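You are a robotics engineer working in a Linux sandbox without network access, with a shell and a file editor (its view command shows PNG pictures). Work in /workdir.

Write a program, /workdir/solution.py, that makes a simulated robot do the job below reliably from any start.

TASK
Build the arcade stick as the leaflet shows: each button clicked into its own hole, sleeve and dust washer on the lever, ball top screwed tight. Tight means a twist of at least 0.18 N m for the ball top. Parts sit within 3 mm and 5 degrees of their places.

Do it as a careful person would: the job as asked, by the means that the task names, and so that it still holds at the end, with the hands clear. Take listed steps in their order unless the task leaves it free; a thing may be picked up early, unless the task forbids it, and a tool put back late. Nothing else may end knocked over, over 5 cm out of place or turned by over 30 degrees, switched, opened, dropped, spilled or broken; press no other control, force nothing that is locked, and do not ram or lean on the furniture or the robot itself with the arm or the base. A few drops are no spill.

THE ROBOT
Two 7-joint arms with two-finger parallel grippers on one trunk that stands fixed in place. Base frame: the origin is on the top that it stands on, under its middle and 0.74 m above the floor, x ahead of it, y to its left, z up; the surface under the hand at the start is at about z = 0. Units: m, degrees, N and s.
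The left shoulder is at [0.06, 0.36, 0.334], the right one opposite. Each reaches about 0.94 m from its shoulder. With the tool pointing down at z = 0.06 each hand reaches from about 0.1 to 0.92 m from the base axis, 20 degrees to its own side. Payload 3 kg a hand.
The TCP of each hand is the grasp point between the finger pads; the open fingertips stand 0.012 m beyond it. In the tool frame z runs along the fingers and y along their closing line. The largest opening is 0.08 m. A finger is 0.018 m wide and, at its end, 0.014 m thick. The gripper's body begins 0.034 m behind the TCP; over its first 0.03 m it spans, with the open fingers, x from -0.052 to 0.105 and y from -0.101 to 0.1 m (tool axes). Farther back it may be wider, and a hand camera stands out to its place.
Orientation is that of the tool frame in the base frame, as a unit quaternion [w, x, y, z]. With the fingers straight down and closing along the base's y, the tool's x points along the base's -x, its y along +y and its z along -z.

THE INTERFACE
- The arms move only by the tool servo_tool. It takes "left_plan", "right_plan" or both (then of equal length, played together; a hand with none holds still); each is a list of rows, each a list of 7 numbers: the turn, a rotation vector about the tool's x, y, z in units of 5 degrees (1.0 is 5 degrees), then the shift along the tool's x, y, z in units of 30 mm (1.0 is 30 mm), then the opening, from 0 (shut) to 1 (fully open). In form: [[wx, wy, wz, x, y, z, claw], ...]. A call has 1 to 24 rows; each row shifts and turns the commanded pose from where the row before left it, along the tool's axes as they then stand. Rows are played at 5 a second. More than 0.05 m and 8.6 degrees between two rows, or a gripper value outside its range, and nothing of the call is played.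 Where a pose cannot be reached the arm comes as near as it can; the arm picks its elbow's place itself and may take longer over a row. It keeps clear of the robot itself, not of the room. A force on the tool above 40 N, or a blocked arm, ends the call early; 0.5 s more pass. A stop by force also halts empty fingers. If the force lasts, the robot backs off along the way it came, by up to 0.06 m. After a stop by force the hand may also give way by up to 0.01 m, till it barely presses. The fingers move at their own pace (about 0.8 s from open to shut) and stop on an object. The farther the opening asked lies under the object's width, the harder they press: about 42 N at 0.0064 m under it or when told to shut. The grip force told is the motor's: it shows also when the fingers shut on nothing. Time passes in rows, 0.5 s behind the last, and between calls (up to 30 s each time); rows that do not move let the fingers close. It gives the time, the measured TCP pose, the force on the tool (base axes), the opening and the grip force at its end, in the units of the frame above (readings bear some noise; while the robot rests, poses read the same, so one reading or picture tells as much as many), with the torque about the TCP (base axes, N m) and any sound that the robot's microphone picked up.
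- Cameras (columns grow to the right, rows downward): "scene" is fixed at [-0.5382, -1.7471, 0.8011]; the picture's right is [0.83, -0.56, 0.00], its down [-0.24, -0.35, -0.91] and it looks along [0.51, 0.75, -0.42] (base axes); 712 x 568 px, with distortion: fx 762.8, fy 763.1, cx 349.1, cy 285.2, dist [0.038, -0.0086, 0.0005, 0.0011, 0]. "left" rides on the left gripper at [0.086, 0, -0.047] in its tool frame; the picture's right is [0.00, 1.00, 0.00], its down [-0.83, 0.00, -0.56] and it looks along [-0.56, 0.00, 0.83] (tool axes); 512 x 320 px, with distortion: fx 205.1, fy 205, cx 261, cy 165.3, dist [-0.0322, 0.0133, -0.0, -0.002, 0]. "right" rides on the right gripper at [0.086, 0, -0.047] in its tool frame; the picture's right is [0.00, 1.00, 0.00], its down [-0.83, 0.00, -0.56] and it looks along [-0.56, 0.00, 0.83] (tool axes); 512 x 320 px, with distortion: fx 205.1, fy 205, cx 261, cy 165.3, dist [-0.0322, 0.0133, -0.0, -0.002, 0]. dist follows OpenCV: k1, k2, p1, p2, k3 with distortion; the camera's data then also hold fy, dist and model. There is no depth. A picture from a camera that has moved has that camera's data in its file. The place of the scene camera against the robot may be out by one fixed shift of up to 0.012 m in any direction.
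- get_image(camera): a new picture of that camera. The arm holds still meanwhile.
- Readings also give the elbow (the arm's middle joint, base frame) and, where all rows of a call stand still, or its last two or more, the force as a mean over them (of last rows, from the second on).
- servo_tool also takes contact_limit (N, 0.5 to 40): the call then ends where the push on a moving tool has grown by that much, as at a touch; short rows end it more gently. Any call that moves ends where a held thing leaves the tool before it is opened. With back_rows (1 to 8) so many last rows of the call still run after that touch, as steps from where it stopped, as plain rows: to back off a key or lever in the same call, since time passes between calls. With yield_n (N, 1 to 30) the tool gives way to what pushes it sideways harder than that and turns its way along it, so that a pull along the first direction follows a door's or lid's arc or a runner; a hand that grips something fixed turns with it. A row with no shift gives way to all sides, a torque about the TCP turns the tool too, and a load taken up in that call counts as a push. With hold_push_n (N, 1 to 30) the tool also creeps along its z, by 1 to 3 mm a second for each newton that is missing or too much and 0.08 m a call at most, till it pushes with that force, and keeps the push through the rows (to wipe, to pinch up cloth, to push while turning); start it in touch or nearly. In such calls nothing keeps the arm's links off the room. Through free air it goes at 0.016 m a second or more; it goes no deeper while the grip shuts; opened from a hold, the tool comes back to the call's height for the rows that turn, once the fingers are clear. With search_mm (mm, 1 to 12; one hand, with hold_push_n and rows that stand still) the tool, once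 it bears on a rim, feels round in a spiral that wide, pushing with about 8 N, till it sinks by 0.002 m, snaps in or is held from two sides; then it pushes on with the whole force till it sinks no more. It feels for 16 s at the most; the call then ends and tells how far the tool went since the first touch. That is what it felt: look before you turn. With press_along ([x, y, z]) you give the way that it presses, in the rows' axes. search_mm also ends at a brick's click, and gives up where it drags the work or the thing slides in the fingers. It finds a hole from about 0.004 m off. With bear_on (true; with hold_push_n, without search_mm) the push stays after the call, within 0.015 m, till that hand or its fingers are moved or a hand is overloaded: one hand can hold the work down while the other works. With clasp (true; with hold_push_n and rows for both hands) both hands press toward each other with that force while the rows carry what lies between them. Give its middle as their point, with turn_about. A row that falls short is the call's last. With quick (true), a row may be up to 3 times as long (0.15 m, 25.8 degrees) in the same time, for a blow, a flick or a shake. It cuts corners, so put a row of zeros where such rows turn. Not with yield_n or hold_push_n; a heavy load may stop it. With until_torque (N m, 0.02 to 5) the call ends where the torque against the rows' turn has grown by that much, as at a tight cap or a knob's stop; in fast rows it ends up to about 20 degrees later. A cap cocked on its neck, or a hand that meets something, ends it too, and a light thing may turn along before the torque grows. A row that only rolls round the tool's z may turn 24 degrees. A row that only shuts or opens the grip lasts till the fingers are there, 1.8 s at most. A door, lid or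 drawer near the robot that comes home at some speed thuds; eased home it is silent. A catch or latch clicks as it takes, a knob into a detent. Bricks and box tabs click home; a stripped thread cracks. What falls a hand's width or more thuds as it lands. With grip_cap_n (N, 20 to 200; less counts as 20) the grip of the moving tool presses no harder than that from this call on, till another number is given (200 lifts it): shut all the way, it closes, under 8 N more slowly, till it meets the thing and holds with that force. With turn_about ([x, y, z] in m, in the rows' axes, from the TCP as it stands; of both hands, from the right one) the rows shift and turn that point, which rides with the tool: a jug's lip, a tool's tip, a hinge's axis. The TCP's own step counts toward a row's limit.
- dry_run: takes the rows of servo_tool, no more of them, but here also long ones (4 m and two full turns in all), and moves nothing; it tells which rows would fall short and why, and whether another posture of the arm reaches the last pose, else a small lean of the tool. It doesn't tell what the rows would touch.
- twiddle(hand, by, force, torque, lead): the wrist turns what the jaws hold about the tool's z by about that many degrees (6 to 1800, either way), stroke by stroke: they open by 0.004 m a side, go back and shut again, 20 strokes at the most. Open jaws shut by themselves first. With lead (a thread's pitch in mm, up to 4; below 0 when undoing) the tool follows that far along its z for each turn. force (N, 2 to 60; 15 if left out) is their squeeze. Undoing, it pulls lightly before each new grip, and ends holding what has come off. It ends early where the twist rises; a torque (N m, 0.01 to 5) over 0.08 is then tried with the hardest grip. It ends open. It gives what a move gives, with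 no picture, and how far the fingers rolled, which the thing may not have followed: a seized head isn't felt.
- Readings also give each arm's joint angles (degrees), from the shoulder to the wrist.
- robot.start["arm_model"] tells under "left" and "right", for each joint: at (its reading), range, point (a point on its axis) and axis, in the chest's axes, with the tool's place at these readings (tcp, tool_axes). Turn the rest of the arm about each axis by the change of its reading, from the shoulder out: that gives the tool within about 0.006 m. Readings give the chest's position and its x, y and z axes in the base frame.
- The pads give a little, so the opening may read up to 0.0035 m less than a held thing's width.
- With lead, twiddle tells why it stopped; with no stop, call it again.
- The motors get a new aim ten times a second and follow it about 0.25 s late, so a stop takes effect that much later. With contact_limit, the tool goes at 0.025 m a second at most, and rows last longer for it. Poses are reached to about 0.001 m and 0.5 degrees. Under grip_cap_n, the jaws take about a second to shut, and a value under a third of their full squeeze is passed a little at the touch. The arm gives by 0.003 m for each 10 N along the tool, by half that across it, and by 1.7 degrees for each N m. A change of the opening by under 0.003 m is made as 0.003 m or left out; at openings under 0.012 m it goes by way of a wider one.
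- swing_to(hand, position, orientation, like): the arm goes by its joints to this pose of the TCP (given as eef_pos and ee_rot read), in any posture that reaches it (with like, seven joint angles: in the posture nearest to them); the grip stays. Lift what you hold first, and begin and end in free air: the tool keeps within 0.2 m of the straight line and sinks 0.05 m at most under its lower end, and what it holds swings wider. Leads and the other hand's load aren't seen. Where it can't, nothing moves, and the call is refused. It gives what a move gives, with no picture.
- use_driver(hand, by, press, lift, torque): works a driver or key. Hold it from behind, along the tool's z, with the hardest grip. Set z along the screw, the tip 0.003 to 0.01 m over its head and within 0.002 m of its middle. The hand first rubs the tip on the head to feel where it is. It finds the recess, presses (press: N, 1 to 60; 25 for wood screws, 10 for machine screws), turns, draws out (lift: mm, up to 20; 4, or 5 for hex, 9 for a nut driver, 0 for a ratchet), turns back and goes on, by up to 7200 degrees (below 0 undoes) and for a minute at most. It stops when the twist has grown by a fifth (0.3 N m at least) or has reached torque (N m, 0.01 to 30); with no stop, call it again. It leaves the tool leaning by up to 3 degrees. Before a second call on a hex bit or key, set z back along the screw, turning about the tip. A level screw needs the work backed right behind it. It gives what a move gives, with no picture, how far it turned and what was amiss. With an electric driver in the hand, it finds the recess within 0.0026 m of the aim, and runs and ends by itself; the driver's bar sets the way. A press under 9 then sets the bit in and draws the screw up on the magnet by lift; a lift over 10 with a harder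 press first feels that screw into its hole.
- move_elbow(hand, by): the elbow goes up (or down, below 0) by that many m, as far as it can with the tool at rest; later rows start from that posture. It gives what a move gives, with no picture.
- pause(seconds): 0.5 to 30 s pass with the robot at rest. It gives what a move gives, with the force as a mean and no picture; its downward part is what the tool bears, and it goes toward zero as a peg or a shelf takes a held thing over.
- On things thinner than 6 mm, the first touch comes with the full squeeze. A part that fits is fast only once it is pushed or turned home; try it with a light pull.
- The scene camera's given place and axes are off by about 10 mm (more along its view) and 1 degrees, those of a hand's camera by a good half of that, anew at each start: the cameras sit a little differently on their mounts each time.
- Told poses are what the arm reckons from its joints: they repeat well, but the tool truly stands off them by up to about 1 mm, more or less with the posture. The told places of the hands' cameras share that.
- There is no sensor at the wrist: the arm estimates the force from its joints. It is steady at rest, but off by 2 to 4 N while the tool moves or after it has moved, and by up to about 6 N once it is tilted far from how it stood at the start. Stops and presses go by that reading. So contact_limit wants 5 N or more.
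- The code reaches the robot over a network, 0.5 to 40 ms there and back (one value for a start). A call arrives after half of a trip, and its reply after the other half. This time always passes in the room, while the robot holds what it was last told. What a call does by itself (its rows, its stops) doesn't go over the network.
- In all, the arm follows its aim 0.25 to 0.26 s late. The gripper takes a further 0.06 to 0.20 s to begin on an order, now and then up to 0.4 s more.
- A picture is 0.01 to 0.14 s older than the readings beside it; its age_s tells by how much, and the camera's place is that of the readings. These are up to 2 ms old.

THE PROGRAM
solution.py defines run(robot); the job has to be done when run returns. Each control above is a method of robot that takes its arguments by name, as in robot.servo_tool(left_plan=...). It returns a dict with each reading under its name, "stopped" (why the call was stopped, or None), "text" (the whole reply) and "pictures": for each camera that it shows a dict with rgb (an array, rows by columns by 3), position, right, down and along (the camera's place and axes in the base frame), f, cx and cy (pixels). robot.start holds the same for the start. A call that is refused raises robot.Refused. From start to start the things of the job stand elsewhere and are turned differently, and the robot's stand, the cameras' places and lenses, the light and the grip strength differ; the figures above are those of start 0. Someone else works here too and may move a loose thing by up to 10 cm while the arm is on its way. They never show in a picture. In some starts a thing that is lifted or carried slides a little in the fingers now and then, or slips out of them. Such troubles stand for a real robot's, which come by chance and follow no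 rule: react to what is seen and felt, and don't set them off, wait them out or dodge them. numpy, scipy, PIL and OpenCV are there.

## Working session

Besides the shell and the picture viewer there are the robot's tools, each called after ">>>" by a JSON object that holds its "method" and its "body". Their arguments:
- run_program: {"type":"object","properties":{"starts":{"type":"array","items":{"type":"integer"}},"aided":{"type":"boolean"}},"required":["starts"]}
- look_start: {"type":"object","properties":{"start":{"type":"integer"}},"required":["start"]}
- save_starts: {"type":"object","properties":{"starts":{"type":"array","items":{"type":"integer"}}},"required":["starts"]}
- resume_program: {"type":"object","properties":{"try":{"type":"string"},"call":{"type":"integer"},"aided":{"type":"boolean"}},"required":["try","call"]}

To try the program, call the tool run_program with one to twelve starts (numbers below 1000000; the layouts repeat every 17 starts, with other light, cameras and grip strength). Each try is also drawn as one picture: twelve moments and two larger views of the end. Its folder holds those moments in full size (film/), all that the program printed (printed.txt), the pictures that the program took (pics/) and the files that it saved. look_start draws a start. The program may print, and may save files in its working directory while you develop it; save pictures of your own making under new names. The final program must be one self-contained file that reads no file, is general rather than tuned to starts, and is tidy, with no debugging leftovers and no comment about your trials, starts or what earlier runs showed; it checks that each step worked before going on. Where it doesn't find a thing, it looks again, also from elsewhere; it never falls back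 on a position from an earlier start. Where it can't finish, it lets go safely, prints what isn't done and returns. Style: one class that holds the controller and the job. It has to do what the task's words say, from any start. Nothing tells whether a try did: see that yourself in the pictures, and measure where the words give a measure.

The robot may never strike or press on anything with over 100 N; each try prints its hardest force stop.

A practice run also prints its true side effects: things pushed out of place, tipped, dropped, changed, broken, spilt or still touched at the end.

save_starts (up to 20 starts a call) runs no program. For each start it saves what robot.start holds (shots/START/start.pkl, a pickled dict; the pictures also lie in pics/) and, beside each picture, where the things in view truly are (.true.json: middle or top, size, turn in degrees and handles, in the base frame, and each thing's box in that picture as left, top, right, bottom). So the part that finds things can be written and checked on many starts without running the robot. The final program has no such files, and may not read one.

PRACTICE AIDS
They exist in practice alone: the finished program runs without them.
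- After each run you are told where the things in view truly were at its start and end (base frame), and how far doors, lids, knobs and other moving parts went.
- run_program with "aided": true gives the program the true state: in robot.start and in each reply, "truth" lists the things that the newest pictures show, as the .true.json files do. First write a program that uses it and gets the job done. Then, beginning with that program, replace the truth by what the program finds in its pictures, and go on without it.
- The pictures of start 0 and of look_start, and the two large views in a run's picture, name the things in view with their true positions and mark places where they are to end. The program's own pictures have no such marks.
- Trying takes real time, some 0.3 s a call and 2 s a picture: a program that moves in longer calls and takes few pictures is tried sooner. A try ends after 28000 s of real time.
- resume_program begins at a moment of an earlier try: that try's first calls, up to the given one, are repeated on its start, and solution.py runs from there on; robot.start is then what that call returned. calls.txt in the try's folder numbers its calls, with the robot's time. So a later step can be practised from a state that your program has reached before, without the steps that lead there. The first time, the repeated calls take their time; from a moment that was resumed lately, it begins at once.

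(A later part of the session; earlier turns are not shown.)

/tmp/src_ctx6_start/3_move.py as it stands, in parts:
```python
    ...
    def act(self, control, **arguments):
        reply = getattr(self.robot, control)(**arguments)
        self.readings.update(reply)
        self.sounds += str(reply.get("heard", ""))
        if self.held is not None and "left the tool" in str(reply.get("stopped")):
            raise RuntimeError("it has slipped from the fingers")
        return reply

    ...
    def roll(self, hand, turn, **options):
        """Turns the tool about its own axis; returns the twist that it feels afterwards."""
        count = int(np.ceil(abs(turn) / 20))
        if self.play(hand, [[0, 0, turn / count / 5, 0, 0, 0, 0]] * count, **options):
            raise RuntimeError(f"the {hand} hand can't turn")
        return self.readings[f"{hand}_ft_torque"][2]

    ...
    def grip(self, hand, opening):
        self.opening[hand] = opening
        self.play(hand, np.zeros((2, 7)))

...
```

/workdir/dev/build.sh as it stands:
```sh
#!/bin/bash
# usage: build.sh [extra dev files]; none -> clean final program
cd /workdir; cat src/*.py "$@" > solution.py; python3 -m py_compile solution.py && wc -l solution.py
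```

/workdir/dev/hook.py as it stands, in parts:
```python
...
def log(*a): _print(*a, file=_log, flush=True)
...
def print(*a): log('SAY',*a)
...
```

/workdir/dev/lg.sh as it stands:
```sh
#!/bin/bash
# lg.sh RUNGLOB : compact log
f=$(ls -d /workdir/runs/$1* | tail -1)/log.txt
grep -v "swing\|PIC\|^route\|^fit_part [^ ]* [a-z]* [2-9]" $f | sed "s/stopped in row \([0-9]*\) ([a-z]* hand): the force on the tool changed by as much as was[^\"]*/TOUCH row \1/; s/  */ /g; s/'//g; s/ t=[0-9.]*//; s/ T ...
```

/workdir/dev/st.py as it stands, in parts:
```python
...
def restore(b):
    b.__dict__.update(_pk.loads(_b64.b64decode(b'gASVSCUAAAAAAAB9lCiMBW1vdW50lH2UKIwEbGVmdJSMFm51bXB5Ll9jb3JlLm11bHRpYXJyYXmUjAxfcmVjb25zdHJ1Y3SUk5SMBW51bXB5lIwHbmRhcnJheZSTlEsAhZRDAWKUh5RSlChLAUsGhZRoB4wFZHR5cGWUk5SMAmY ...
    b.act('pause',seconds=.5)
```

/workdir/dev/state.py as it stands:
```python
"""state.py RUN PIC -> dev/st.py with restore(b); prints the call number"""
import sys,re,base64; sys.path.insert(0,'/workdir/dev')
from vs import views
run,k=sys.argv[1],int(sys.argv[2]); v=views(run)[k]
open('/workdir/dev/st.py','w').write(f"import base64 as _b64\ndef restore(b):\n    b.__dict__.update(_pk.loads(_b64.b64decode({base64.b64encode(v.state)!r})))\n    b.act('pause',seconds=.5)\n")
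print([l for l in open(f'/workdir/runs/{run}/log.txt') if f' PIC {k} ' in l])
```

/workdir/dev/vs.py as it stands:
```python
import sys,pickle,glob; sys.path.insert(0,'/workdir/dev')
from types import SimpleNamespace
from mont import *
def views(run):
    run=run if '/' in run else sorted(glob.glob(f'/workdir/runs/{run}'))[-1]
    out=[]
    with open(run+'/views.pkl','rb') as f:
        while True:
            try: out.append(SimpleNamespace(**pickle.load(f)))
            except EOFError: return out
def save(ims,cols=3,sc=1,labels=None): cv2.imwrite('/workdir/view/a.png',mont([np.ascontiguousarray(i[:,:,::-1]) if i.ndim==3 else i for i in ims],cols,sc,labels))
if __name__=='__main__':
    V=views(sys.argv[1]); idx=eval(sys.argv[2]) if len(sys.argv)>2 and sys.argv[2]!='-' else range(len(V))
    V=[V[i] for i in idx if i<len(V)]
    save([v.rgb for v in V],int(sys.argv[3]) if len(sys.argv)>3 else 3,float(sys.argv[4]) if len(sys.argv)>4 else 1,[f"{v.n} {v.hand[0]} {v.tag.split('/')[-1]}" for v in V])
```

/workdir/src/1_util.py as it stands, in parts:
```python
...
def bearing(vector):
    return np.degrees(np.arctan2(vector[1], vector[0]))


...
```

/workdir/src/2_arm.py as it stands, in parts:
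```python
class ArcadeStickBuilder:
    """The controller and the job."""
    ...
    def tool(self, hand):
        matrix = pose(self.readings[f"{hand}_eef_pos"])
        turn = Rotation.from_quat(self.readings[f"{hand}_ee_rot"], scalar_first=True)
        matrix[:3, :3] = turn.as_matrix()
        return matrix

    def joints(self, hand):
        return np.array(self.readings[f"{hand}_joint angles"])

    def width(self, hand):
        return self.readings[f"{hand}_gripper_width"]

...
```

>>> {"method": "run_program", "body": {"starts": [342,345,346,348,352,353,354,356,344,350,355,349], "aided": true}}

```text
start 342: the simulator could not run this start; take another

start 345: the program ran to its end; ended at 638 s after 397 calls; force stops 2, the hardest at 40 N; side effects: none; picture: runs/037_start345/film.png
truly, at the start (base frame, m): arcade stick case middle [0.277, -0.15, 0.044], turned 91.0 degrees; shaft sleeve middle [0.391, 0.031, 0.015], turned 180.0 degrees; dust washer middle [0.371, 0.118, 0.023], turned 95.0 degrees; orange arcade button middle [0.426, -0.364, 0.017], turned -150.0 degrees; pink arcade button middle [0.308, -0.347, 0.017], turned 92.0 degrees; white arcade button middle [0.245, -0.351, 0.017], turned 98.0 degrees; teal arcade button middle [0.41, -0.092, 0.017], turned -139.0 degrees; blue arcade button middle [0.444, -0.251, 0.017], turned -166.0 degrees; yellow arcade button middle [0.437, -0.153, 0.017], turned 97.0 degrees; ball top middle [0.205, 0.154, 0.017], turned 1.0 degrees; arcade stick leaflet middle [0.603, -0.173, 0.133], turned -95.0 degrees; peg block middle [0.371, 0.118, 0.014], turned -85.0 degrees; blue plug middle [0.414, 0.208, 0.006], turned 90.0 degrees; blue plug middle [0.414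, 0.264, 0.006], turned 90.0 degrees; blue lead middle [0.294, 0.236, 0.003]; green plug middle [0.414, 0.32, 0.006], turned 90.0 degrees
truly, at the end (base frame, m): arcade stick case middle [0.277, -0.149, 0.044], turned 91.0 degrees; shaft sleeve middle [0.27, -0.228, 0.063], turned 142.0 degrees; dust washer middle [0.27, -0.228, 0.053], turned 45.0 degrees; orange arcade button middle [0.284, -0.103, 0.045], turned -70.0 degrees; pink arcade button middle [0.244, -0.057, 0.045], turned 98.0 degrees; white arcade button middle [0.299, -0.143, 0.045], turned 93.0 degrees; teal arcade button middle [0.242, -0.098, 0.045], turned 169.0 degrees; blue arcade button middle [0.286, -0.062, 0.045], turned -175.0 degrees; yellow arcade button middle [0.257, -0.138, 0.045], turned 81.0 degrees; ball top middle [0.27, -0.227, 0.095], turned -11.0 degrees
real 1400 done 9

start 346: the program did not end by itself; ended at 58 s after 41 calls; force stops 0; side effects: none; picture: runs/037_start346/film.png
truly, at the start (base frame, m): arcade stick case middle [0.347, -0.104, 0.044], turned -90.0 degrees; shaft sleeve middle [0.204, -0.116, 0.015], turned 157.0 degrees; dust washer middle [0.289, 0.123, 0.023], turned 99.0 degrees; orange arcade button middle [0.119, -0.141, 0.017], turned -117.0 degrees; pink arcade button middle [0.25, -0.43, 0.017], turned 126.0 degrees; white arcade button middle [0.194, -0.171, 0.017], turned -76.0 degrees; teal arcade button middle [0.261, -0.331, 0.017], turned 136.0 degrees; blue arcade button middle [0.371, -0.324, 0.017], turned 63.0 degrees; yellow arcade button middle [0.392, -0.389, 0.017], turned -88.0 degrees; ball top middle [0.519, 0.081, 0.017], turned 152.0 degrees; gamepad leaflet middle [0.469, -0.66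, 0.133], turned -90.0 degrees; arcade stick leaflet middle [0.592, -0.2, 0.133], turned -87.0 degrees; blue plug middle [0.414, 0.209, 0.006], turned 90.0 degrees; peg block middle [0.289, 0.123, 0.014], turned -81.0 degrees; blue plug middle [0.414, 0.264, 0.006], turned 90.0 degrees
truly, at the end (base frame, m): arcade stick case middle [0.347, -0.104, 0.044], turned -90.0 degrees; shaft sleeve middle [0.204, -0.116, 0.015], turned 157.0 degrees; dust washer middle [0.289, 0.123, 0.023], turned 99.0 degrees; orange arcade button middle [0.119, -0.141, 0.017], turned -117.0 degrees; pink arcade button middle [0.25, -0.43, 0.017], turned 126.0 degrees; white arcade button middle [0.194, -0.171, 0.017], turned -76.0 degrees; teal arcade button middle [0.261, -0.331, 0.017], turned 136.0 degrees; blue arcade button middle [0.371, -0.324, 0.017], turned 63.0 degrees; yellow arcade button middle [0.392, -0.389, 0.017], turned -88.0 degrees; ball top middle [0.519, 0.081, 0.017], turned 152.0 degrees; peg block middle [0.289, 0.123, 0.014], turned -81.0 degrees; arcade stick leaflet middle [0.592, -0.2, 0.133], turned -87.0 degrees; blue plug middle [0.414, 0.209, 0.006], turned 90.0 degrees; blue lead middle [0.294, 0.236, 0.003]; blue plug middle [0.414, 0.264, 0.006], turned 90.0 degrees

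start 348: the program ran to its end; ended at 681 s after 418 calls; force stops 1, the hardest at 40 N; side effects: none; picture: runs/037_start348/film.png
truly, at the start (base frame, m): arcade stick case middle [0.356, -0.114, 0.044], turned -86.0 degrees; shaft sleeve middle [0.156, 0.097, 0.015], turned -21.0 degrees; dust washer middle [0.33, 0.085, 0.023], turned 90.0 degrees; orange arcade button middle [0.138, -0.193, 0.017], turned -146.0 degrees; pink arcade button middle [0.411, -0.408, 0.017], turned 104.0 degrees; white arcade button middle [0.198, -0.31, 0.017], turned -49.0 degrees; teal arcade button middle [0.203, -0.103, 0.017], turned 60.0 degrees; blue arcade button middle [0.26, -0.297, 0.017], turned 110.0 degrees; yellow arcade button middle [0.284, -0.388, 0.017], turned 162.0 degrees; ball top middle [0.363, 0.166, 0.017], turned -113.0 degrees; gamepad leaflet middle [0.469, -0.66, 0.133], turned -90.0 degrees; arcade stick leaflet middle [0.58, -0.145, 0.133], turned -95.0 degrees; peg block middle [0.33, 0.085, 0.014], turned -90.0 degrees; blue plug middle [0.414, 0.209, 0.006], turned 90.0 degrees; blue plug middle [0.414, 0.264, 0.006], turned 90.0 degrees
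truly, at the end (base frame, m): arcade stick case middle [0.356, -0.114, 0.044], turned -86.0 degrees; shaft sleeve middle [0.358, -0.036, 0.063], turned -56.0 degrees; dust washer middle [0.358, -0.035, 0.053], turned 70.0 degrees; orange arcade button middle [0.351, -0.161, 0.045], turned 167.0 degrees; pink arcade button middle [0.393, -0.205, 0.045], turned 81.0 degrees; white arcade button middle [0.334, -0.122, 0.045], turned -90.0 degrees; teal arcade button middle [0.394, -0.164, 0.045], turned 43.0 degrees; blue arcade button middle [0.351, -0.202, 0.045], turned 160.0 degrees; yellow arcade button middle [0.377, -0.125, 0.045], turned -115.0 degrees; ball top middle [0.358, -0.036, 0.095], turned -166.0 degrees
real 1420 done 9

start 352: the program did not end by itself; ended at 90 s after 50 calls; force stops 0; side effects: none; picture: runs/037_start352/film.png
truly, at the start (base frame, m): arcade stick case middle [0.342, -0.138, 0.044], turned -88.0 degrees; shaft sleeve middle [0.221, -0.11, 0.015], turned -71.0 degrees; dust washer middle [0.302, 0.106, 0.023], turned 116.0 degrees; orange arcade button middle [0.532, -0.352, 0.017], turned -110.0 degrees; pink arcade button middle [0.277, -0.345, 0.017], turned 94.0 degrees; white arcade button middle [0.459, -0.374, 0.017], turned -100.0 degrees; teal arcade button middle [0.153, -0.184, 0.017], turned -114.0 degrees; blue arcade button middle [0.09, -0.163, 0.017], turned -22.0 degrees; yellow arcade button middle [0.269, -0.414, 0.017], turned -43.0 degrees; ball top middle [0.439, 0.144, 0.017], turned 13.0 degrees; arcade stick leaflet middle [0.588, -0.071, 0.133], turned -87.0 degrees; gamepad leaflet middle [0.469, -0.66, 0.133], turned -90.0 degrees; peg block middle [0.302,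 0.106, 0.014], turned -64.0 degrees
truly, at the end (base frame, m): arcade stick case middle [0.342, -0.138, 0.044], turned -88.0 degrees; shaft sleeve middle [0.221, -0.11, 0.015], turned -71.0 degrees; orange arcade button middle [0.532, -0.352, 0.017], turned -110.0 degrees; pink arcade button middle [0.277, -0.345, 0.017], turned 94.0 degrees; white arcade button middle [0.459, -0.374, 0.017], turned -100.0 degrees; teal arcade button middle [0.153, -0.184, 0.017], turned -114.0 degrees; blue arcade button middle [0.09, -0.163, 0.017], turned -22.0 degrees; yellow arcade button middle [0.269, -0.414, 0.017], turned -43.0 degrees; gamepad leaflet middle [0.469, -0.66, 0.133], turned -90.0 degrees; arcade stick leaflet middle [0.588, -0.071, 0.133], turned -87.0 degrees

start 353: the program ran to its end; ended at 942 s after 556 calls; force stops 2, the hardest at 40 N; side effects: none; picture: runs/037_start353/film.png
truly, at the start (base frame, m): arcade stick case middle [0.348, -0.41, 0.044], turned -91.0 degrees; shaft sleeve middle [0.189, -0.479, 0.015], turned 42.0 degrees; dust washer middle [0.308, -0.203, 0.023], turned 94.0 degrees; orange arcade button middle [0.3, -0.616, 0.017], turned -18.0 degrees; pink arcade button middle [0.1, -0.719, 0.017], turned -140.0 degrees; white arcade button middle [0.411, -0.617, 0.017], turned -9.0 degrees; teal arcade button middle [0.197, -0.622, 0.017], turned -15.0 degrees; blue arcade button middle [0.293, -0.696, 0.017], turned -4.0 degrees; yellow arcade button middle [0.356, -0.632, 0.017], turned 94.0 degrees; ball top middle [0.411, -0.131, 0.017], turned -81.0 degrees; wiring chart middle [0.639, 0.16, 0.14], turned -90.0 degrees; blue plug middle [0.414, -0.091, 0.006], turned 90.0 degrees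; blue plug middle [0.414, -0.036, 0.006], turned 90.0 degrees; green plug middle [0.414, 0.021, 0.006], turned 90.0 degrees; arcade stick leaflet middle [0.569, -0.392, 0.133], turned -93.0 degrees; switch board middle [0.51, 0.16, 0.031], turned -90.0 degrees
truly, at the end (base frame, m): arcade stick case middle [0.348, -0.41, 0.044], turned -91.0 degrees; shaft sleeve middle [0.357, -0.332, 0.063], turned 179.0 degrees; dust washer middle [0.357, -0.333, 0.053], turned 77.0 degrees; orange arcade button middle [0.34, -0.456, 0.045], turned 141.0 degrees; pink arcade button middle [0.378, -0.504, 0.045], turned -72.0 degrees; white arcade button middle [0.326, -0.416, 0.045], turned -126.0 degrees; teal arcade button middle [0.382, -0.463, 0.045], turned 2.0 degrees; blue arcade button middle [0.336, -0.497, 0.045], turned 40.0 degrees; yellow arcade button middle [0.368, -0.423, 0.045], turned 127.0 degrees; ball top middle [0.357, -0.333, 0.095], turned 50.0 degrees
real 1689 done 9

start 354: the program ran to its end; ended at 1033 s after 625 calls; force stops 1, the hardest at 40 N; side effects: none; picture: runs/037_start354/film.png
truly, at the start (base frame, m): arcade stick case middle [0.347, -0.145, 0.044], turned -89.0 degrees; shaft sleeve middle [0.263, 0.17, 0.015], turned 8.0 degrees; dust washer middle [0.35, 0.067, 0.023], turned 78.0 degrees; orange arcade button middle [0.219, -0.314, 0.017], turned 109.0 degrees; pink arcade button middle [0.165, -0.152, 0.017], turned 6.0 degrees; white arcade button middle [0.251, -0.45, 0.017], turned -27.0 degrees; teal arcade button middle [0.448, -0.387, 0.017], turned -28.0 degrees; blue arcade button middle [0.329, -0.356, 0.017], turned 91.0 degrees; yellow arcade button middle [0.209, -0.227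, 0.017], turned 83.0 degrees; ball top middle [0.209, 0.002, 0.017], turned 39.0 degrees; arcade stick leaflet middle [0.59, -0.093, 0.133], turned -97.0 degrees; gamepad leaflet middle [0.469, -0.66, 0.133], turned -90.0 degrees; peg block middle [0.35, 0.067, 0.014], turned -102.0 degrees
truly, at the end (base frame, m): arcade stick case middle [0.347, -0.145, 0.044], turned -89.0 degrees; shaft sleeve middle [0.354, -0.067, 0.063], turned -24.0 degrees; dust washer middle [0.353, -0.067, 0.053], turned 68.0 degrees; orange arcade button middle [0.339, -0.191, 0.045], turned 158.0 degrees; pink arcade button middle [0.379, -0.237, 0.045], turned 23.0 degrees; white arcade button middle [0.325, -0.151, 0.045], turned -34.0 degrees; teal arcade button middle [0.381, -0.196, 0.045], turned 70.0 degrees; blue arcade button middle [0.337, -0.232, 0.045], turned 114.0 degrees; yellow arcade button middle [0.367, -0.156, 0.045], turned -46.0 degrees; ball top middle [0.354, -0.067, 0.095], turned 34.0 degrees
real 1964 done 9

start 356: the program ran to its end; ended at 749 s after 462 calls; force stops 0; side effects: none; picture: runs/037_start356/film.png
truly, at the start (base frame, m): arcade stick case middle [0.34, -0.33, 0.044], turned -90.0 degrees; shaft sleeve middle [0.136, -0.145, 0.015], turned -57.0 degrees; dust washer middle [0.33, -0.115, 0.023], turned 90.0 degrees; orange arcade button middle [0.193, -0.361, 0.017], turned 45.0 degrees; pink arcade button middle [0.176, -0.258, 0.017], turned -142.0 degrees; white arcade button middle [0.246, -0.591, 0.017], turned -72.0 degrees; blue arcade button middle [0.388, -0.6, 0.017], turned 4.0 degrees; yellow arcade button middle [0.354, -0.514, 0.017], turned -67.0 degrees; ball top middle [0.451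, -0.154, 0.017], turned 91.0 degrees; arcade stick leaflet middle [0.605, -0.282, 0.133], turned -95.0 degrees; blue plug middle [0.414, 0.009, 0.006], turned 90.0 degrees; peg block middle [0.33, -0.115, 0.014], turned -90.0 degrees; blue plug middle [0.414, 0.064, 0.006], turned 90.0 degrees; gamepad leaflet middle [0.469, -0.86, 0.133], turned -90.0 degrees; green plug middle [0.414, 0.121, 0.006], turned 90.0 degrees; blue lead middle [0.294, 0.036, 0.003]
truly, at the end (base frame, m): arcade stick case middle [0.34, -0.33, 0.044], turned -90.0 degrees; shaft sleeve middle [0.349, -0.252, 0.063], turned -41.0 degrees; dust washer middle [0.349, -0.252, 0.053], turned 88.0 degrees; orange arcade button middle [0.332, -0.376, 0.045], turned 52.0 degrees; pink arcade button middle [0.371, -0.423, 0.045], turned -65.0 degrees; white arcade button middle [0.318, -0.336, 0.045], turned -83.0 degrees; teal arcade button middle [0.374, -0.382, 0.045], turned 53.0 degrees; blue arcade button middle [0.329, -0.417, 0.045], turned -109.0 degrees; yellow arcade button middle [0.36, -0.342, 0.045], turned -22.0 degrees; ball top middle [0.348, -0.252, 0.095], turned 26.0 degrees
real 1546 done 9

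start 344: the program ran to its end; ended at 880 s after 518 calls; force stops 3, the hardest at 40 N; side effects: none; picture: runs/037_start344/film.png
truly, at the start (base frame, m): arcade stick case middle [0.33, -0.109, 0.044], turned -87.0 degrees; shaft sleeve middle [0.446, -0.096, 0.015], turned -80.0 degrees; dust washer middle [0.268, 0.125, 0.023], turned 113.0 degrees; orange arcade button middle [0.241, -0.341, 0.017], turned -93.0 degrees; pink arcade button middle [0.106, -0.175, 0.017], turned 127.0 degrees; white arcade button middle [0.469, -0.315, 0.017], turned 1.0 degrees; teal arcade button middle [0.199, -0.24, 0.017], turned 31.0 degrees; blue arcade button middle [0.192, -0.179, 0.017], turned -67.0 degrees; yellow arcade button middle [0.441, -0.383, 0.017], turned -80.0 degrees; ball top middle [0.156, 0.165, 0.017], turned -66.0 degrees; arcade stick leaflet middle [0.574, -0.062, 0.133], turned -90.0 degrees; gamepad leaflet middle [0.469, -0.66, 0.133], turned -90.0 degrees; blue plug middle [0.414, 0.209, 0.006], turned 90.0 degrees; blue plug middle [0.414, 0.264, 0.006], turned 90.0 degrees
truly, at the end (base frame, m): arcade stick case middle [0.329, -0.109, 0.044], turned -87.0 degrees; shaft sleeve middle [0.333, -0.03, 0.063], turned -27.0 degrees; dust washer middle [0.333, -0.029, 0.053], turned 80.0 degrees; orange arcade button middle [0.324, -0.155, 0.045], turned -79.0 degrees; pink arcade button middle [0.366, -0.2, 0.045], turned 160.0 degrees; white arcade button middle [0.308, -0.116, 0.045], turned 131.0 degrees; teal arcade button middle [0.366, -0.159, 0.045], turned -4.0 degrees; blue arcade button middle [0.323, -0.196, 0.045], turned -66.0 degrees; yellow arcade button middle [0.35, -0.12, 0.045],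 turned -48.0 degrees; ball top middle [0.333, -0.031, 0.095], turned 60.0 degrees
real 1752 done 9

start 350: the program ran to its end; ended at 1060 s after 571 calls; force stops 2, the hardest at 40 N; side effects: none; picture: runs/037_start350/film.png
truly, at the start (base frame, m): arcade stick case middle [0.367, -0.403, 0.044], turned -89.0 degrees; shaft sleeve middle [0.568, -0.221, 0.015], turned 148.0 degrees; dust washer middle [0.33, -0.215, 0.023], turned 90.0 degrees; orange arcade button middle [0.247, -0.511, 0.017], turned 180.0 degrees; pink arcade button middle [0.252, -0.591, 0.017], turned -43.0 degrees; white arcade button middle [0.18, -0.509, 0.017], turned -61.0 degrees; teal arcade button middle [0.094, -0.561, 0.017], turned -56.0 degrees; blue arcade button middle [0.359, -0.632, 0.017], turned 130.0 degrees; yellow arcade button middle [0.128, -0.664, 0.017], turned -159.0 degrees; wiring chart middle [0.639, 0.16, 0.14], turned -90.0 degrees; blue plug middle [0.414, -0.036, 0.006], turned 90.0 degrees; blue plug middle [0.414, -0.091, 0.006], turned 90.0 degrees; green plug middle [0.414, 0.021, 0.006], turned 90.0 degrees; switch board middle [0.51, 0.16, 0.031], turned -90.0 degrees; green plug middle [0.414, 0.076, 0.006], turned 90.0 degrees; blue lead middle [0.294, -0.064, 0.003]
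truly, at the end (base frame, m): arcade stick case middle [0.368, -0.402, 0.044], turned -89.0 degrees; shaft sleeve middle [0.375, -0.324, 0.063], turned -7.0 degrees; dust washer middle [0.375, -0.324, 0.053], turned 92.0 degrees; orange arcade button middle [0.36, -0.448, 0.045], turned -145.0 degrees; pink arcade button middle [0.4, -0.495, 0.045], turned 3.0 degrees; white arcade button middle [0.346, -0.409, 0.045], turned -88.0 degrees; teal arcade button middle [0.403, -0.454, 0.045], turned -132.0 degrees; blue arcade button middle [0.358, -0.489, 0.045], turned 101.0 degrees; yellow arcade button middle [0.388, -0.414, 0.045], turned -29.0 degrees; ball top middle [0.375, -0.324, 0.095], turned -98.0 degrees
real 1918 done 9

start 355: the program ran to its end; ended at 693 s after 426 calls; force stops 0; side effects: none; picture: runs/037_start355/film.png
truly, at the start (base frame, m): arcade stick case middle [0.299, -0.115, 0.044], turned -85.0 degrees; shaft sleeve middle [0.101, -0.127, 0.015], turned 73.0 degrees; dust washer middle [0.367, 0.119, 0.023], turned 88.0 degrees; orange arcade button middle [0.266, -0.43, 0.017], turned -66.0 degrees; pink arcade button middle [0.268, -0.298, 0.017], turned -165.0 degrees; white arcade button middle [0.208, -0.316, 0.017], turned 5.0 degrees; teal arcade button middle [0.556, -0.363, 0.017], turned -43.0 degrees; blue arcade button middle [0.393, -0.311, 0.017], turned -176.0 degrees; yellow arcade button middle [0.473, -0.383, 0.017], turned -135.0 degrees; ball top middle [0.276, 0.103, 0.027], turned 93.0 degrees; arcade stick leaflet middle [0.584, -0.106, 0.133], turned -88.0 degrees; gamepad leaflet middle [0.469, -0.66, 0.133], turned -90.0 degrees; peg block middle [0.367, 0.119, 0.014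], turned -92.0 degrees; blue plug middle [0.414, 0.209, 0.006], turned 90.0 degrees; blue plug middle [0.414, 0.264, 0.006], turned 90.0 degrees; blue lead middle [0.294, 0.236, 0.003]
truly, at the end (base frame, m): arcade stick case middle [0.299, -0.114, 0.044], turned -85.0 degrees; shaft sleeve middle [0.3, -0.035, 0.063], turned 95.0 degrees; dust washer middle [0.301, -0.035, 0.053], turned 50.0 degrees; orange arcade button middle [0.295, -0.161, 0.045], turned -79.0 degrees; pink arcade button middle [0.338, -0.204, 0.045], turned -152.0 degrees; white arcade button middle [0.278, -0.122, 0.045], turned -31.0 degrees; teal arcade button middle [0.337, -0.163, 0.045], turned 43.0 degrees; blue arcade button middle [0.296, -0.202, 0.045], turned 136.0 degrees; yellow arcade button middle [0.32, -0.124, 0.045], turned 106.0 degrees; ball top middle [0.3, -0.036, 0.095], turned 127.0 degrees
real 1455 done 9

start 349: the program ran to its end; ended at 787 s after 512 calls; force stops 0; side effects: none; picture: runs/037_start349/film.png
truly, at the start (base frame, m): arcade stick case middle [0.236, -0.125, 0.044], turned -130.0 degrees; shaft sleeve middle [0.288, 0.077, 0.025], turned -94.0 degrees; dust washer middle [0.33, 0.085, 0.023], turned 90.0 degrees; orange arcade button middle [0.198, -0.354, 0.017], turned 150.0 degrees; pink arcade button middle [0.29, -0.388, 0.017], turned 100.0 degrees; white arcade button middle [0.371, -0.338, 0.017], turned 98.0 degrees; teal arcade button middle [0.275, -0.322, 0.017], turned -174.0 degrees; blue arcade button middle [0.463, -0.254, 0.017], turned 79.0 degrees; yellow arcade button middle [0.517, -0.337, 0.017], turned -149.0 degrees; ball top middle [0.333, 0.163, 0.017], turned -34.0 degrees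; arcade stick leaflet middle [0.613, -0.075, 0.133], turned -91.0 degrees; gamepad leaflet middle [0.469, -0.66, 0.133], turned -90.0 degrees
truly, at the end (base frame, m): arcade stick case middle [0.235, -0.124, 0.044], turned -130.0 degrees; shaft sleeve middle [0.291, -0.069, 0.063], turned -124.0 degrees; dust washer middle [0.291, -0.07, 0.053], turned 58.0 degrees; orange arcade button middle [0.2, -0.154, 0.045], turned 121.0 degrees; pink arcade button middle [0.2, -0.215, 0.045], turned -166.0 degrees; white arcade button middle [0.214, -0.115, 0.045], turned 74.0 degrees; teal arcade button middle [0.228, -0.186, 0.045], turned -133.0 degrees; blue arcade button middle [0.171, -0.184, 0.045], turned -32.0 degrees; yellow arcade button middle [0.243, -0.146, 0.045], turned -122.0 degrees; ball top middle [0.291, -0.069, 0.095], turned 17.0 degrees
real 1549 done 9
```

```bash
cd /workdir
cat > dev/pre.sh <<'EOF'
#!/bin/bash
# pre.sh RUN PATTERN BEFORE AFTER [width]
/workdir/dev/lg.sh $1 ${5:-170} | grep -B$3 -A$4 "$2"
EOF
chmod +x dev/pre.sh; echo 350; dev/pre.sh 037_start350 "slipped" 7 5 150| grep -v pause; echo 353; dev/pre.sh 037_start353 "slipped" 10 5 150
```

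```text
350
plan_taking right roll -0 7.6 yaw -109 tilt -18 [ 77. 48. -58. 120. 36. 50. 107.]
 #234 servo r n2 [ 0.524 -0.2312 0.1795] w 0.026 F [ 0.6 -0.7 0.7] 
fit_part sleeve 1 [ 0.5671 -0.2212 0.015 ] d [0.3 0. 0. ] lean 0 met [1.] TRUE [0.568, -0.221, 0.015] tilt 0
 #240 servo r n14 [ 0.5682 -0.22 0.0285] w 0.026 F [ 0.5 -0.7 0.5] cl9 
 #241 servo r n1 [ 0.568 -0.22 0.0274] w 0.026 F [ 0.3 -0.6 0.8] 
 #242 servo r n2 [ 0.5672 -0.2205 0.0272] w 0.013 F [-0.1 -0.6 1. ] 
 #243 servo r n12 [ 0.5705 -0.2119 0.0772] w 0.013 F [-0.4 -1. 1.6] cl12 
SAY sleeve: it has slipped from the fingers
 #249 servo r n2 [ 0.4035 -0.3137 0.1482] w 0.0239 F [ 0.9 -0.5 0.7] 
 #250 servo r n5 [ 0.4037 -0.3137 0.1881] w 0.0239 F [ 0.9 -1.3 1.9] 
recognise sleeve (([ 0.3944, -0.3188, 0.0674]), ([0., 0., 1.])) m0.98 TRUE [0.395, -0.319, 0.067] tilt 0
plan_taking left roll -0 0.4 yaw -13 tilt -0 [64. 51. 0. 70. -0. 58. 51.]
--
plan_taking left roll -0 0.1 yaw -195 tilt -0 [ 52. 29. 7. 122. -7. 29. -131.]
 #354 servo l n2 [ 0.3955 -0.1347 0.1359] w 0.0486 F [0.1 0.2 1.5] 
fit_part ball 1 [ 0.3499 -0.1311 0.0165] d [0.1 0.3 0. ] lean 0 met [0.98] TRUE [0.349, -0.132, 0.017] tilt 0
 #358 servo l n14 [ 0.35 -0.1305 0.0196] w 0.0486 F [0.3 0.2 2.9] cl9 
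 #359 servo l n1 [ 0.3495 -0.1311 0.0209] w 0.0486 F [0.9 1.3 1.7] 
 #360 servo l n2 [ 0.3496 -0.1312 0.0211] w 0.033 F [0.9 1.2 1.8] 
 #361 servo l n11 [ 0.3505 -0.1313 0.0709] w 0.033 F [ 1.7 1.2 -0.2] cl12 
SAY ball: it has slipped from the fingers
 #363 servo l n9 [ 0.3723 -0.191 0.1292] w 0.0 F [1. 0.1 0.3] cl14 
 #365 servo l n2 [ 0.3723 -0.191 0.1291] w 0.0455 F [1. 0. 0.2] 
 #366 servo l n5 [ 0.3717 -0.1909 0.1696] w 0.0455 F [ 1.8 0.5 -0.9] 
recognise ball (([ 0.328 , -0.1145, 0.0165]), ([ 0., -0., 1.])) m0.92 TRUE [0.328, -0.116, 0.017] tilt 137
353
===== ball call 267 pic 55 t 454.7
recognise ball (([ 0.4113, -0.1306, 0.0165]), ([-0., 0., 1.])) m0.96 TRUE [0.411, -0.131, 0.017] tilt 0
find_bore 0.005936628101855763 [-0. 0. 1.] 6.052697072356946e-11 TRUE [0.411, -0.131, 0.017] tilt 0
plan_taking left roll 0 3.1 yaw 63 tilt -0 [ 80. 36. -25. 114. 25. 36. 101.]
 #281 servo l n2 [ 0.4238 -0.1318 0.1438] w 0.0477 F [-2.1 0.5 -0.9] 
fit_part ball 1 [ 0.4122 -0.13 0.0165] d [0.9 0.6 0. ] lean 0 met [0.98] TRUE [0.411, -0.131, 0.017] tilt 0
 #286 servo l n14 [ 0.4128 -0.1295 0.02 ] w 0.0477 F [ 1. 0.5 -0.7] cl9 
 #287 servo l n1 [ 0.4124 -0.1304 0.0204] w 0.0477 F [ 0.3 0.1 -0.6] 
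 #288 servo l n2 [ 0.4124 -0.1304 0.0203] w 0.0333 F [ 0.3 0.1 -0.6] 
 #289 servo l n11 [ 0.4122 -0.1293 0.0709] w 0.0333 F [-0.3 -0.5 -1.5] cl12 
SAY ball: it has slipped from the fingers
 #292 servo l n9 [ 0.412 -0.13 0.1507] w 0.0 F [-0.9 -0.1 -0.6] cl14 
 #293 pause r n0 [ 0.3627 -0.5351 0.5487] w 0.0239 F [-1.7 0.3 -1.4] {seconds: 1} 
 #294 servo l n2 [ 0.412 -0.1301 0.1507] w 0.0463 F [-0.8 -0.3 -0.7] 
 #295 servo l n5 [ 0.4121 -0.1294 0.1906] w 0.0463 F [-0.3 0.9 -1.8] 
recognise ball (([ 0.4294, -0.1248, 0.0165]), ([-0., -0., 1.])) m0.86 TRUE [0.43, -0.124, 0.018] tilt 62
```

```bash
cd /workdir && echo 345; grep -B5 -A1 "^SAY orange" runs/037_start345/log.txt | sed 's/  */ /g' | cut -c1-420; echo 355;  grep -B5 -A2 "^SAY teal" runs/037_start355/log.txt | sed 's/  */ /g' | cut -c1-420; echo 342; tail -12 runs/037_start342/log.txt | sed 's/  */ /g' | cut -c1-200; ls runs/037_start342; echo 356; dev/pre.sh 037_start356 "met something" 12 3 150; grep "^=====" runs/037_start354/log.txt
```

```text
345
 #180 PIC 39 right /persist/advance/press/hover
fit_case [0.0s] [ 0.2773 -0.1502 0.0527] 91.31 d [0.4 0. 0.1] TRUE [0.277, -0.15, 0.044] tilt 0 yaw 91.0 z [0.0, 0.088]
 #181 t=288.8 servo r n10 [ 0.2843 -0.1039 0.0787] w 0.0 F [-0.2 0. 1.7] T [0.06, 0.01, 0.17] {'contact_limit': 7} 
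 #182 t=291.4 servo r n18 [ 0.2844 -0.1036 0.0739] w 0.0002 F [ 0.4 -0.3 1.4] T [-0.06, 0.0, 0.12] {'contact_limit': 18} {'stopped': 'stopped in row 11 (right hand): the force on the tool passed its limit at 40 N (the readings are from after the stop); the commanded pose is now the measured one', 'heard': 'snap', 'stopped in row 11 (right hand)': 'the force on the tool passed its limit at 40 N (the readings are from 
 #183 t=292.0 servo r n5 [ 0.2845 -0.1032 0.0734] w 0.0 F [-2. -1.5 6.7] T [-0.17, -0.08, 0.04] {'stopped': 'stopped in row 1 (right hand): the force on the tool passed its limit at 40 N (the readings are from after the stop); the commanded pose is now the measured one', 'stopped in row 1 (right hand)': 'the force on the tool passed its limit at 40 N (the readings are from after the stop); the commanded pose is now t
SAY orange: the right arm was held up: stopped in row 1 (right hand): the force on the tool passed its limit at 40 N (the readings are from after the stop); the commanded pose is now the measured one
 #184 t=294.3 servo r n9 [ 0.2843 -0.1032 0.1089] w 0.0 F [0.4 0.1 0.5] T [-0.05, 0.15, -0.02] {'contact_limit': 14} 
355
route [1.2s] 4
 #79 t=142.0 swing r n0 [ 0.5896 -0.4169 0.2688] w 0.046 F [-0.2 1.4 -0.1] T [-0.13, 0.04, 0.11] ('dq 1', [-7.0, 1.0, 1.0, 128.0, -0.0, 50.0, -117.0]) 
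 #80 t=144.0 swing r n0 [ 0.6061 -0.462 0.362 ] w 0.046 F [-1. 0.9 -1.4] T [-0.02, -0.01, 0.24] ('dq 0', [-8.0, -4.0, -0.0, 120.0, -8.0, 57.0, -138.0]) 
 #81 t=145.4 swing r n0 [ 0.5903 -0.3986 0.1226] w 0.046 F [-1.4 1.1 0.9] T [-0.07, -0.26, 0.18] ('dq 0', [-11.0, 21.0, 6.0, 122.0, 1.0, 50.0, -143.0]) 
 #82 t=146.6 swing r n0 [ 0.5655 -0.3719 0.0825] w 0.046 F [0.2 1.7 0.8] T [-0.08, -0.06, 0.05] ('dq 2', [-14.0, 24.0, 9.0, 127.0, 12.0, 44.0, -145.0]) {'stopped': 'stopped (right hand): the arm was blocked; the commanded pose is now the measured one', 'stopped (right hand)': 'the arm was blocked; the commanded pose is now the measured one'}
SAY teal: the right arm was held up: stopped (right hand): the arm was blocked; the commanded pose is now the measured one
 #83 t=148.9 servo r n9 [ 0.5656 -0.3716 0.1176] w 0.046 F [-1.5 1.2 -2. ] T [0.04, -0.21, 0.04] {'contact_limit': 14} 
route [0.3s] 3
342
 #145 t=259.2 servo r n2 [ 0.4194 -0.1573 0.1123] w 0.0 F [ 0.6 -1.2 1.2] T [0.04, 0.15, -0.08] 
 #146 t=260.3 swing r n0 [ 0.4196 -0.1573 0.1182] w 0.0 F [-1.2 -0.7 0.6] T [0.05, -0.06, -0.16] ('dq 1', [27.0, 3.0, 3.0, 154.0, -0.0, 23.0, 44.0]) 
 #148 PIC 31 right /persist/advance/press/hover
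fit_case [0.0s] [ 0.3986 -0.1468 0.053 ] -86.31 d [-0.4 -0.1 0.3] TRUE [0.399, -0.147, 0.044] tilt 0 yaw -86.0 z [0.0, 0.088]
 #149 t=263.6 servo r n10 [ 0.4199 -0.1574 0.0796] w 0.0 F [-0.8 -1. 2.8] T [0.09, 0.01, 0.06] {'contact_limit': 7} 
 #150 t=267.5 servo r n18 [ 0.4201 -0.1573 0.0734] w 0.0 F [-0.3 0.2 2.6] T [0.03, 0.03, 0.02] {'contact_limit': 18} {'stopped': "stopped in row 12 (right hand): the force on the tool changed by as mu
 #151 t=269.2 servo r n5 [ 0.4187 -0.1576 0.1187] w 0.0 F [-0.4 -2.2 0.9] T [0.16, 0.01, -0.16] 
===== blue call 151 pic 32 t 269.2
 #152 t=271.9 swing r n0 [ 0.2684 -0.4537 0.1412] w 0.0 F [-0.6 0. 1.4] T [-0.02, 0.01, -0.1] ('dq 1', [-33.0, -19.0, -0.0, 170.0, 18.0, 54.0, 18.0]) 
 #153 PIC 32 right ce/locate/examine/look_round
 #154 t=274.3 swing r n0 [ 0.2743 -0.385 0.2607] w 0.0 F [-1.7 -1.2 1.3] T [0.03, -0.08, -0.05] ('dq 0', [6.0, -44.0, 2.0, 167.0, -15.0, 80.0, -32.0]) 
 #155 PIC 33 right ce/locate/examine/look_round
log.txt
pics
printed.txt
solution.py
views.pkl
356
plan_taking left roll -0 6.2 yaw -114 tilt -18 [ 63. 33. 16. 121. 12. 14. -50.]
 #44 servo l n2 [ 0.149 -0.1837 0.1282] w 0.046 F [ 0.7 0.7 -1.2] 
fit_part pink 1 [ 0.1754 -0.2589 0.0258] d [0. 0. 0.] lean 0 met [0.] TRUE [0.124, -0.177, 0.017] tilt 0
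SAY pink: it isnt where it was
 #49 servo l n9 [ 0.1789 -0.2506 0.1132] w 0.046 F [ 0.2 0.9 -0.8] cl14 
recognise pink (([ 0.1238, -0.1786, 0.0258]), ([0., 0., 1.])) m0.69 TRUE [0.124, -0.177, 0.017] tilt 0
recognise pink (([ 0.1244, -0.1777, 0.0258]), ([-0., 0., 1.])) m0.70 TRUE [0.124, -0.177, 0.017] tilt 0
plan_taking left roll 0 2.7 yaw -78 tilt -18 [ 88. 23. -5. 141. -2. -2. 8.]
 #60 servo l n2 [ 0.1709 -0.1708 0.1446] w 0.046 F [-0.1 2. -0.9] 
 #62 servo l n12 [ 0.1223 -0.1686 0.0778] w 0.046 F [-1.2 1. -1.1] 
fit_part pink 1 [ 0.1242 -0.1789 0.0258] d [-0.2 -1.3 0. ] lean 0 met [0.72] TRUE [0.124, -0.177, 0.017] tilt 0
 #65 servo l n14 [ 0.1241 -0.1773 0.0361] w 0.046 F [-0.2 1.1 -0.8] cl9 {stopped: "stopped in row 14 (left hand): the arm was blocked (arm near the ro
SAY pink: the fingers met something on their way down
 #66 servo l n9 [ 0.1242 -0.1773 0.0708] w 0.046 F [-1.2 1.4 -1.1] cl14 
recognise pink (([ 0.1241, -0.1786, 0.0258]), ([-0., 0., 1.])) m0.68 TRUE [0.124, -0.177, 0.017] tilt 0
plan_taking left roll 0 2.7 yaw -143 tilt -18 [ 58. 25. 23. 134. 24. 17. -87.]
===== survey call 0 pic 0 t 0.0
===== pink call 43 pic 15 t 57.0
===== teal call 78 pic 20 t 143.5
===== yellow call 113 pic 25 t 206.1
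===== blue call 149 pic 30 t 277.2
===== orange call 179 pic 35 t 371.2
===== white call 212 pic 40 t 430.9
===== sleeve call 272 pic 58 t 544.5
===== washer call 297 pic 63 t 589.3
===== ball call 324 pic 68 t 631.6
===== withdrawing call 619 pic 77 t 1030.0
```

```bash
cd /workdir && cat > dev/t_tw.py <<'EOF'
import sys,re,glob,numpy as np
for f in sum((sorted(glob.glob(f'/workdir/runs/{r}*/log.txt')) for r in sys.argv[1:]),[]):
    s=open(f).read(); g=re.findall(r'grip (\S+)\n',s); k=s.rfind('screw/hover')
    if k<0: continue
    R=[(int(m[1]),float(m[2]),float(m[3])) for m in re.finditer(r'servo . n(\d+) \[.*?\] w (\S+) F .*? T \[.*?, .*?, (.*?)\]',s[k:])]
    runs=[];cur=[]
    for n,w,t in R:
        if n==1: cur.append((w,t))
        else:
            if len(cur)>=10: runs.append((cur[0][0]<.04,np.mean([t for _,t in cur[:10]]),np.std([t for _,t in cur[:10]])))
            cur=[]
    if len(cur)>=10: runs.append((cur[0][0]<.04,np.mean([t for _,t in cur[:10]]),0))
    print(f.split('/')[-2],'grip',g[0] if g else '',' '.join('%.2f/%.2f'%(a[1],b[1]) for a,b in zip(runs[::2],runs[1::2])))
EOF
python3 dev/t_tw.py 025 032 037; grep "#65 " runs/037_start356/log.txt | cut -c100-400; grep -h -o "blocked ([^)]*)" runs/0[23]*/log.txt | sort | uniq -c
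```

```text
025_start204 grip 39.2 
025_start208 grip 42.3 
025_start214 grip 25.0 0.31/0.03
025_start215 grip 27.2 0.30/0.06
032_start306 grip 38.4 0.40/-0.03
032_start307 grip 28.1 0.09/-0.26
032_start309 grip 41.9 0.45/-0.06
032_start313 grip 39.0 0.44/0.06
032_start315 grip 39.5 0.38/0.00
032_start317 grip 23.9 0.15/-0.03 0.21/0.03
032_start321 grip 42.1 0.47/-0.03
037_start344 grip 29.8 0.22/-0.05
037_start345 grip 42.8 0.37/-0.02
037_start348 grip 39.1 0.29/-0.15
037_start349 grip 22.0 0.19/0.03 0.20/-0.00 0.24/0.03
037_start350 grip 39.6 0.55/0.03
037_start353 grip 38.6 0.31/-0.06
037_start354 grip 24.4 0.11/-0.03 0.12/0.00 0.16/-0.02 0.15/-0.05 0.17/-0.06 0.11/-0.09 0.15/-0.06 0.10/-0.08 0.20/-0.06
037_start355 grip 39.7 0.33/-0.08
037_start356 grip 38.7 0.41/0.02
{'contact_limit': 9} {'stopped': "stopped in row 14 (left hand): the arm was blocked (arm near the robot's body); the commanded pose is now the measured one", 'stopped in row 14 (left hand)': "the arm was blocked (arm near the robot's body); the commanded pose is now the measured one"}
      5 blocked (arm near the robot's body)
```

```bash
cd /workdir
grep -n "PIC" runs/037_start345/log.txt | tail -3; tail -52 runs/037_start345/log.txt | head -32 | sed 's/  */ /g' | cut -c1-110
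```

```text
510:  #304 PIC 62 left inst2/persist/advance/insert
524:  #316 PIC 63 left /persist/advance/screw/hover
600:  #391 PIC 64 left _inst2/persist/advance/screw
 #347 t=580.9 servo l n1 [ 0.2704 -0.2279 0.1016] w 0.046 F [0.8 0.7 0.1] T [-0.05, 0.05, -0.14] 
 #348 t=582.7 servo l n2 [ 0.2707 -0.2276 0.1014] w 0.0332 F [0.5 0.1 0.1] T [0.1, 0.1, -0.13] 
 #349 t=585.2 servo l n10 [ 0.2707 -0.2277 0.1009] w 0.0332 F [ 1.4 1.3 -0.9] T [0.29, -0.07, 0.02] 
 #350 t=586.3 servo l n2 [ 0.2708 -0.2276 0.1009] w 0.046 F [ 0.1 0.3 -0.1] T [0.07, 0.08, 0.07] 
 #351 t=588.8 servo l n10 [ 0.2711 -0.2276 0.1014] w 0.046 F [ 1.5 -0.5 0.7] T [0.19, 0.24, -0.15] 
 #352 t=589.5 servo l n1 [ 0.2713 -0.2275 0.0999] w 0.046 F [ 0.4 -0.9 -0.1] T [0.26, 0.12, 0.0] 
 #353 t=590.9 servo l n2 [ 0.2702 -0.2271 0.1 ] w 0.0336 F [ 0. -2.5 0.6] T [0.25, 0.18, -0.08] 
 #354 t=594.1 servo l n10 [ 0.2705 -0.2275 0.0995] w 0.0336 F [ 1.1 -0.4 0.4] T [0.09, 0.17, 0.02] 
 #355 t=596.0 servo l n2 [ 0.2704 -0.2275 0.1003] w 0.0456 F [1. 0.9 0.3] T [-0.07, 0.09, 0.07] 
 #356 t=598.6 servo l n10 [ 0.2712 -0.2278 0.1002] w 0.0456 F [-0.7 0.4 -1.5] T [0.04, 0.03, -0.07] 
 #357 t=599.3 servo l n1 [ 0.2703 -0.2268 0.1001] w 0.0456 F [ 0.2 0. -1.1] T [0.13, -0.04, -0.09] 
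 #358 t=600.4 servo l n2 [ 0.2702 -0.2271 0.1001] w 0.033 F [-0.6 -1. -0.7] T [0.14, -0.05, -0.13] 
 #359 t=603.0 servo l n10 [ 0.2705 -0.2275 0.0996] w 0.033 F [ 0.1 -0.2 0.4] T [0.03, 0.14, 0.01] 
 #360 t=604.1 servo l n2 [ 0.2705 -0.2276 0.1006] w 0.046 F [ 1. 0.8 -0.1] T [-0.05, 0.24, -0.03] 
 #361 t=606.6 servo l n10 [ 0.2705 -0.2269 0.1 ] w 0.046 F [ 0.3 -0.4 0.1] T [0.1, 0.12, -0.07] 
 #362 t=607.3 servo l n1 [ 0.271 -0.2283 0.0992] w 0.046 F [0.2 0.5 0.2] T [0.19, 0.12, -0.04] 
 #363 t=608.4 servo l n2 [ 0.2715 -0.2279 0.0993] w 0.0332 F [ 1.8 0.8 -0.3] T [0.23, 0.07, 0.0] 
 #364 t=610.9 servo l n10 [ 0.27 -0.2269 0.0988] w 0.0332 F [-3.2 2.6 -0.6] T [0.01, 0.13, 0.49] 
 #365 t=612.6 servo l n2 [ 0.27 -0.2269 0.0987] w 0.0462 F [ 0. -0.3 -0.7] T [0.05, 0.1, -0.02] 
 #366 t=615.3 servo l n10 [ 0.2708 -0.2278 0.0995] w 0.0462 F [ 0. -0.7 -0.5] T [0.29, 0.26, -0.02] 
 #367 t=616.0 servo l n1 [ 0.2706 -0.2276 0.0996] w 0.0462 F [0.4 0.5 0.2] T [0.0, 0.18, 0.01] 
 #368 t=617.3 servo l n2 [ 0.2708 -0.2274 0.0996] w 0.0336 F [0.6 2.6 1.4] T [-0.26, 0.22, 0.1] 
 #369 t=618.0 servo l n1 [ 0.271 -0.2277 0.0994] w 0.0332 F [ 0.1 0.3 -0.4] T [0.07, -0.04, 0.55] 
 #370 t=618.7 servo l n1 [ 0.2709 -0.2281 0.0993] w 0.0336 F [ 0.2 1.1 -0.8] T [0.01, 0.06, 0.37] 
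 #371 t=619.4 servo l n1 [ 0.2703 -0.2277 0.0989] w 0.0332 F [-2.1 2.8 1. ] T [0.12, -0.14, 0.54] 
 #372 t=620.1 servo l n1 [ 0.2702 -0.2277 0.0988] w 0.0332 F [-3.8 2.5 -0.8] T [0.01, -0.06, 0.12] 
 #373 t=620.9 servo l n1 [ 0.2701 -0.2277 0.0986] w 0.0336 F [-3.2 1.5 0.3] T [-0.04, 0.08, 0.42] 
 #374 t=621.6 servo l n1 [ 0.2707 -0.2272 0.0987] w 0.0332 F [-2.2 1. -0.5] T [0.07, -0.14, 0.41] 
 #375 t=622.5 servo l n1 [ 0.271 -0.2271 0.0989] w 0.0332 F [ 0.7 2.8 -1.3] T [0.17, 0.07, 0.07] 
 #376 t=623.3 servo l n1 [ 0.2709 -0.2274 0.0988] w 0.0336 F [ 0.2 -1.7 -1.1] T [0.09, 0.1, 0.58] 
 #377 t=624.0 servo l n1 [ 0.271 -0.2277 0.0986] w 0.0328 F [1.6 0.1 0.6] T [-0.33, 0.19, 0.35] 
 #378 t=624.7 servo l n1 [ 0.2705 -0.2277 0.0988] w 0.0332 F [-0.1 1. 0.3] T [0.12, 0.11, 0.25] 
```

```bash
cd /workdir && python3 dev/state.py 037_start345 63 && cat > dev/e31.py <<'EOF'
def run(robot):
    b=ArcadeStickBuilder(robot); restore(b); h='left'; b.held=None; b.opening[h]=.046
    def yaw():
        v=b.act('get_image',camera=h); t=[t for t in v['truth'] if t['name'].startswith('ball')]
        return t[0]['yaw'] if t else None
    out=[]
    for stroke in range(2):
        b.grip(h,0)
        for k in range(100):
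            t=b.roll(h,2); out.append((stroke,k,t,yaw() if k%2 else None,b.joints(h)[6],b.width(h),bearing(b.tool(h)[:3,0])))
        b.grip(h,.046)
        for k in range(50): out.append((stroke+.5,k,b.roll(h,-4),None,b.joints(h)[6],0,0))
        if np.mean([o[2] for o in out[-70:-50]])>.3: break
    _pk.dump(out,open('tw.pkl','wb'))
EOF
dev/build.sh dev/hook.py dev/st.py dev/e31.py
```

```text
['  #316 PIC 63 left /persist/advance/screw/hover\n']
1665 solution.py
```

>>> {"method": "resume_program", "body": {"try": "037_start345", "call": 362, "aided": true}}

```text
start 345: the program ran to its end; ended at 831 s after 405 calls; force stops 2, the hardest at 40 N; side effects: none; picture: runs/038_start345/film.png
truly, at the start (base frame, m): arcade stick case middle [0.277, -0.15, 0.044], turned 91.0 degrees; shaft sleeve middle [0.391, 0.031, 0.015], turned 180.0 degrees; dust washer middle [0.371, 0.118, 0.023], turned 95.0 degrees; orange arcade button middle [0.426, -0.364, 0.017], turned -150.0 degrees; pink arcade button middle [0.308, -0.347, 0.017], turned 92.0 degrees; white arcade button middle [0.245, -0.351, 0.017], turned 98.0 degrees; teal arcade button middle [0.41, -0.092, 0.017], turned -139.0 degrees; blue arcade button middle [0.444, -0.251, 0.017], turned -166.0 degrees; yellow arcade button middle [0.437, -0.153, 0.017], turned 97.0 degrees; ball top middle [0.205, 0.154, 0.017], turned 1.0 degrees; arcade stick leaflet middle [0.603, -0.173, 0.133], turned -95.0 degrees; peg block middle [0.371, 0.118, 0.014], turned -85.0 degrees; blue plug middle [0.414, 0.208, 0.006], turned 90.0 degrees; blue plug middle [0.414, 0.264, 0.006], turned 90.0 degrees; blue lead middle [0.294, 0.236, 0.003]; green plug middle [0.414, 0.32,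 0.006], turned 90.0 degrees
truly, at the end (base frame, m): arcade stick case middle [0.277, -0.149, 0.044], turned 91.0 degrees; shaft sleeve middle [0.271, -0.227, 0.063], turned 136.0 degrees; dust washer middle [0.271, -0.227, 0.053], turned 45.0 degrees; orange arcade button middle [0.284, -0.103, 0.045], turned -70.0 degrees; white arcade button middle [0.299, -0.143, 0.045], turned 92.0 degrees; blue arcade button middle [0.286, -0.062, 0.045], turned -175.0 degrees; yellow arcade button middle [0.257, -0.138, 0.045], turned 81.0 degrees; ball top middle [0.27, -0.227, 0.095], turned -16.0 degrees; arcade stick leaflet middle [0.603, -0.173, 0.133], turned -95.0 degrees; peg block middle [0.371, 0.118, 0.014], turned -85.0 degrees
```

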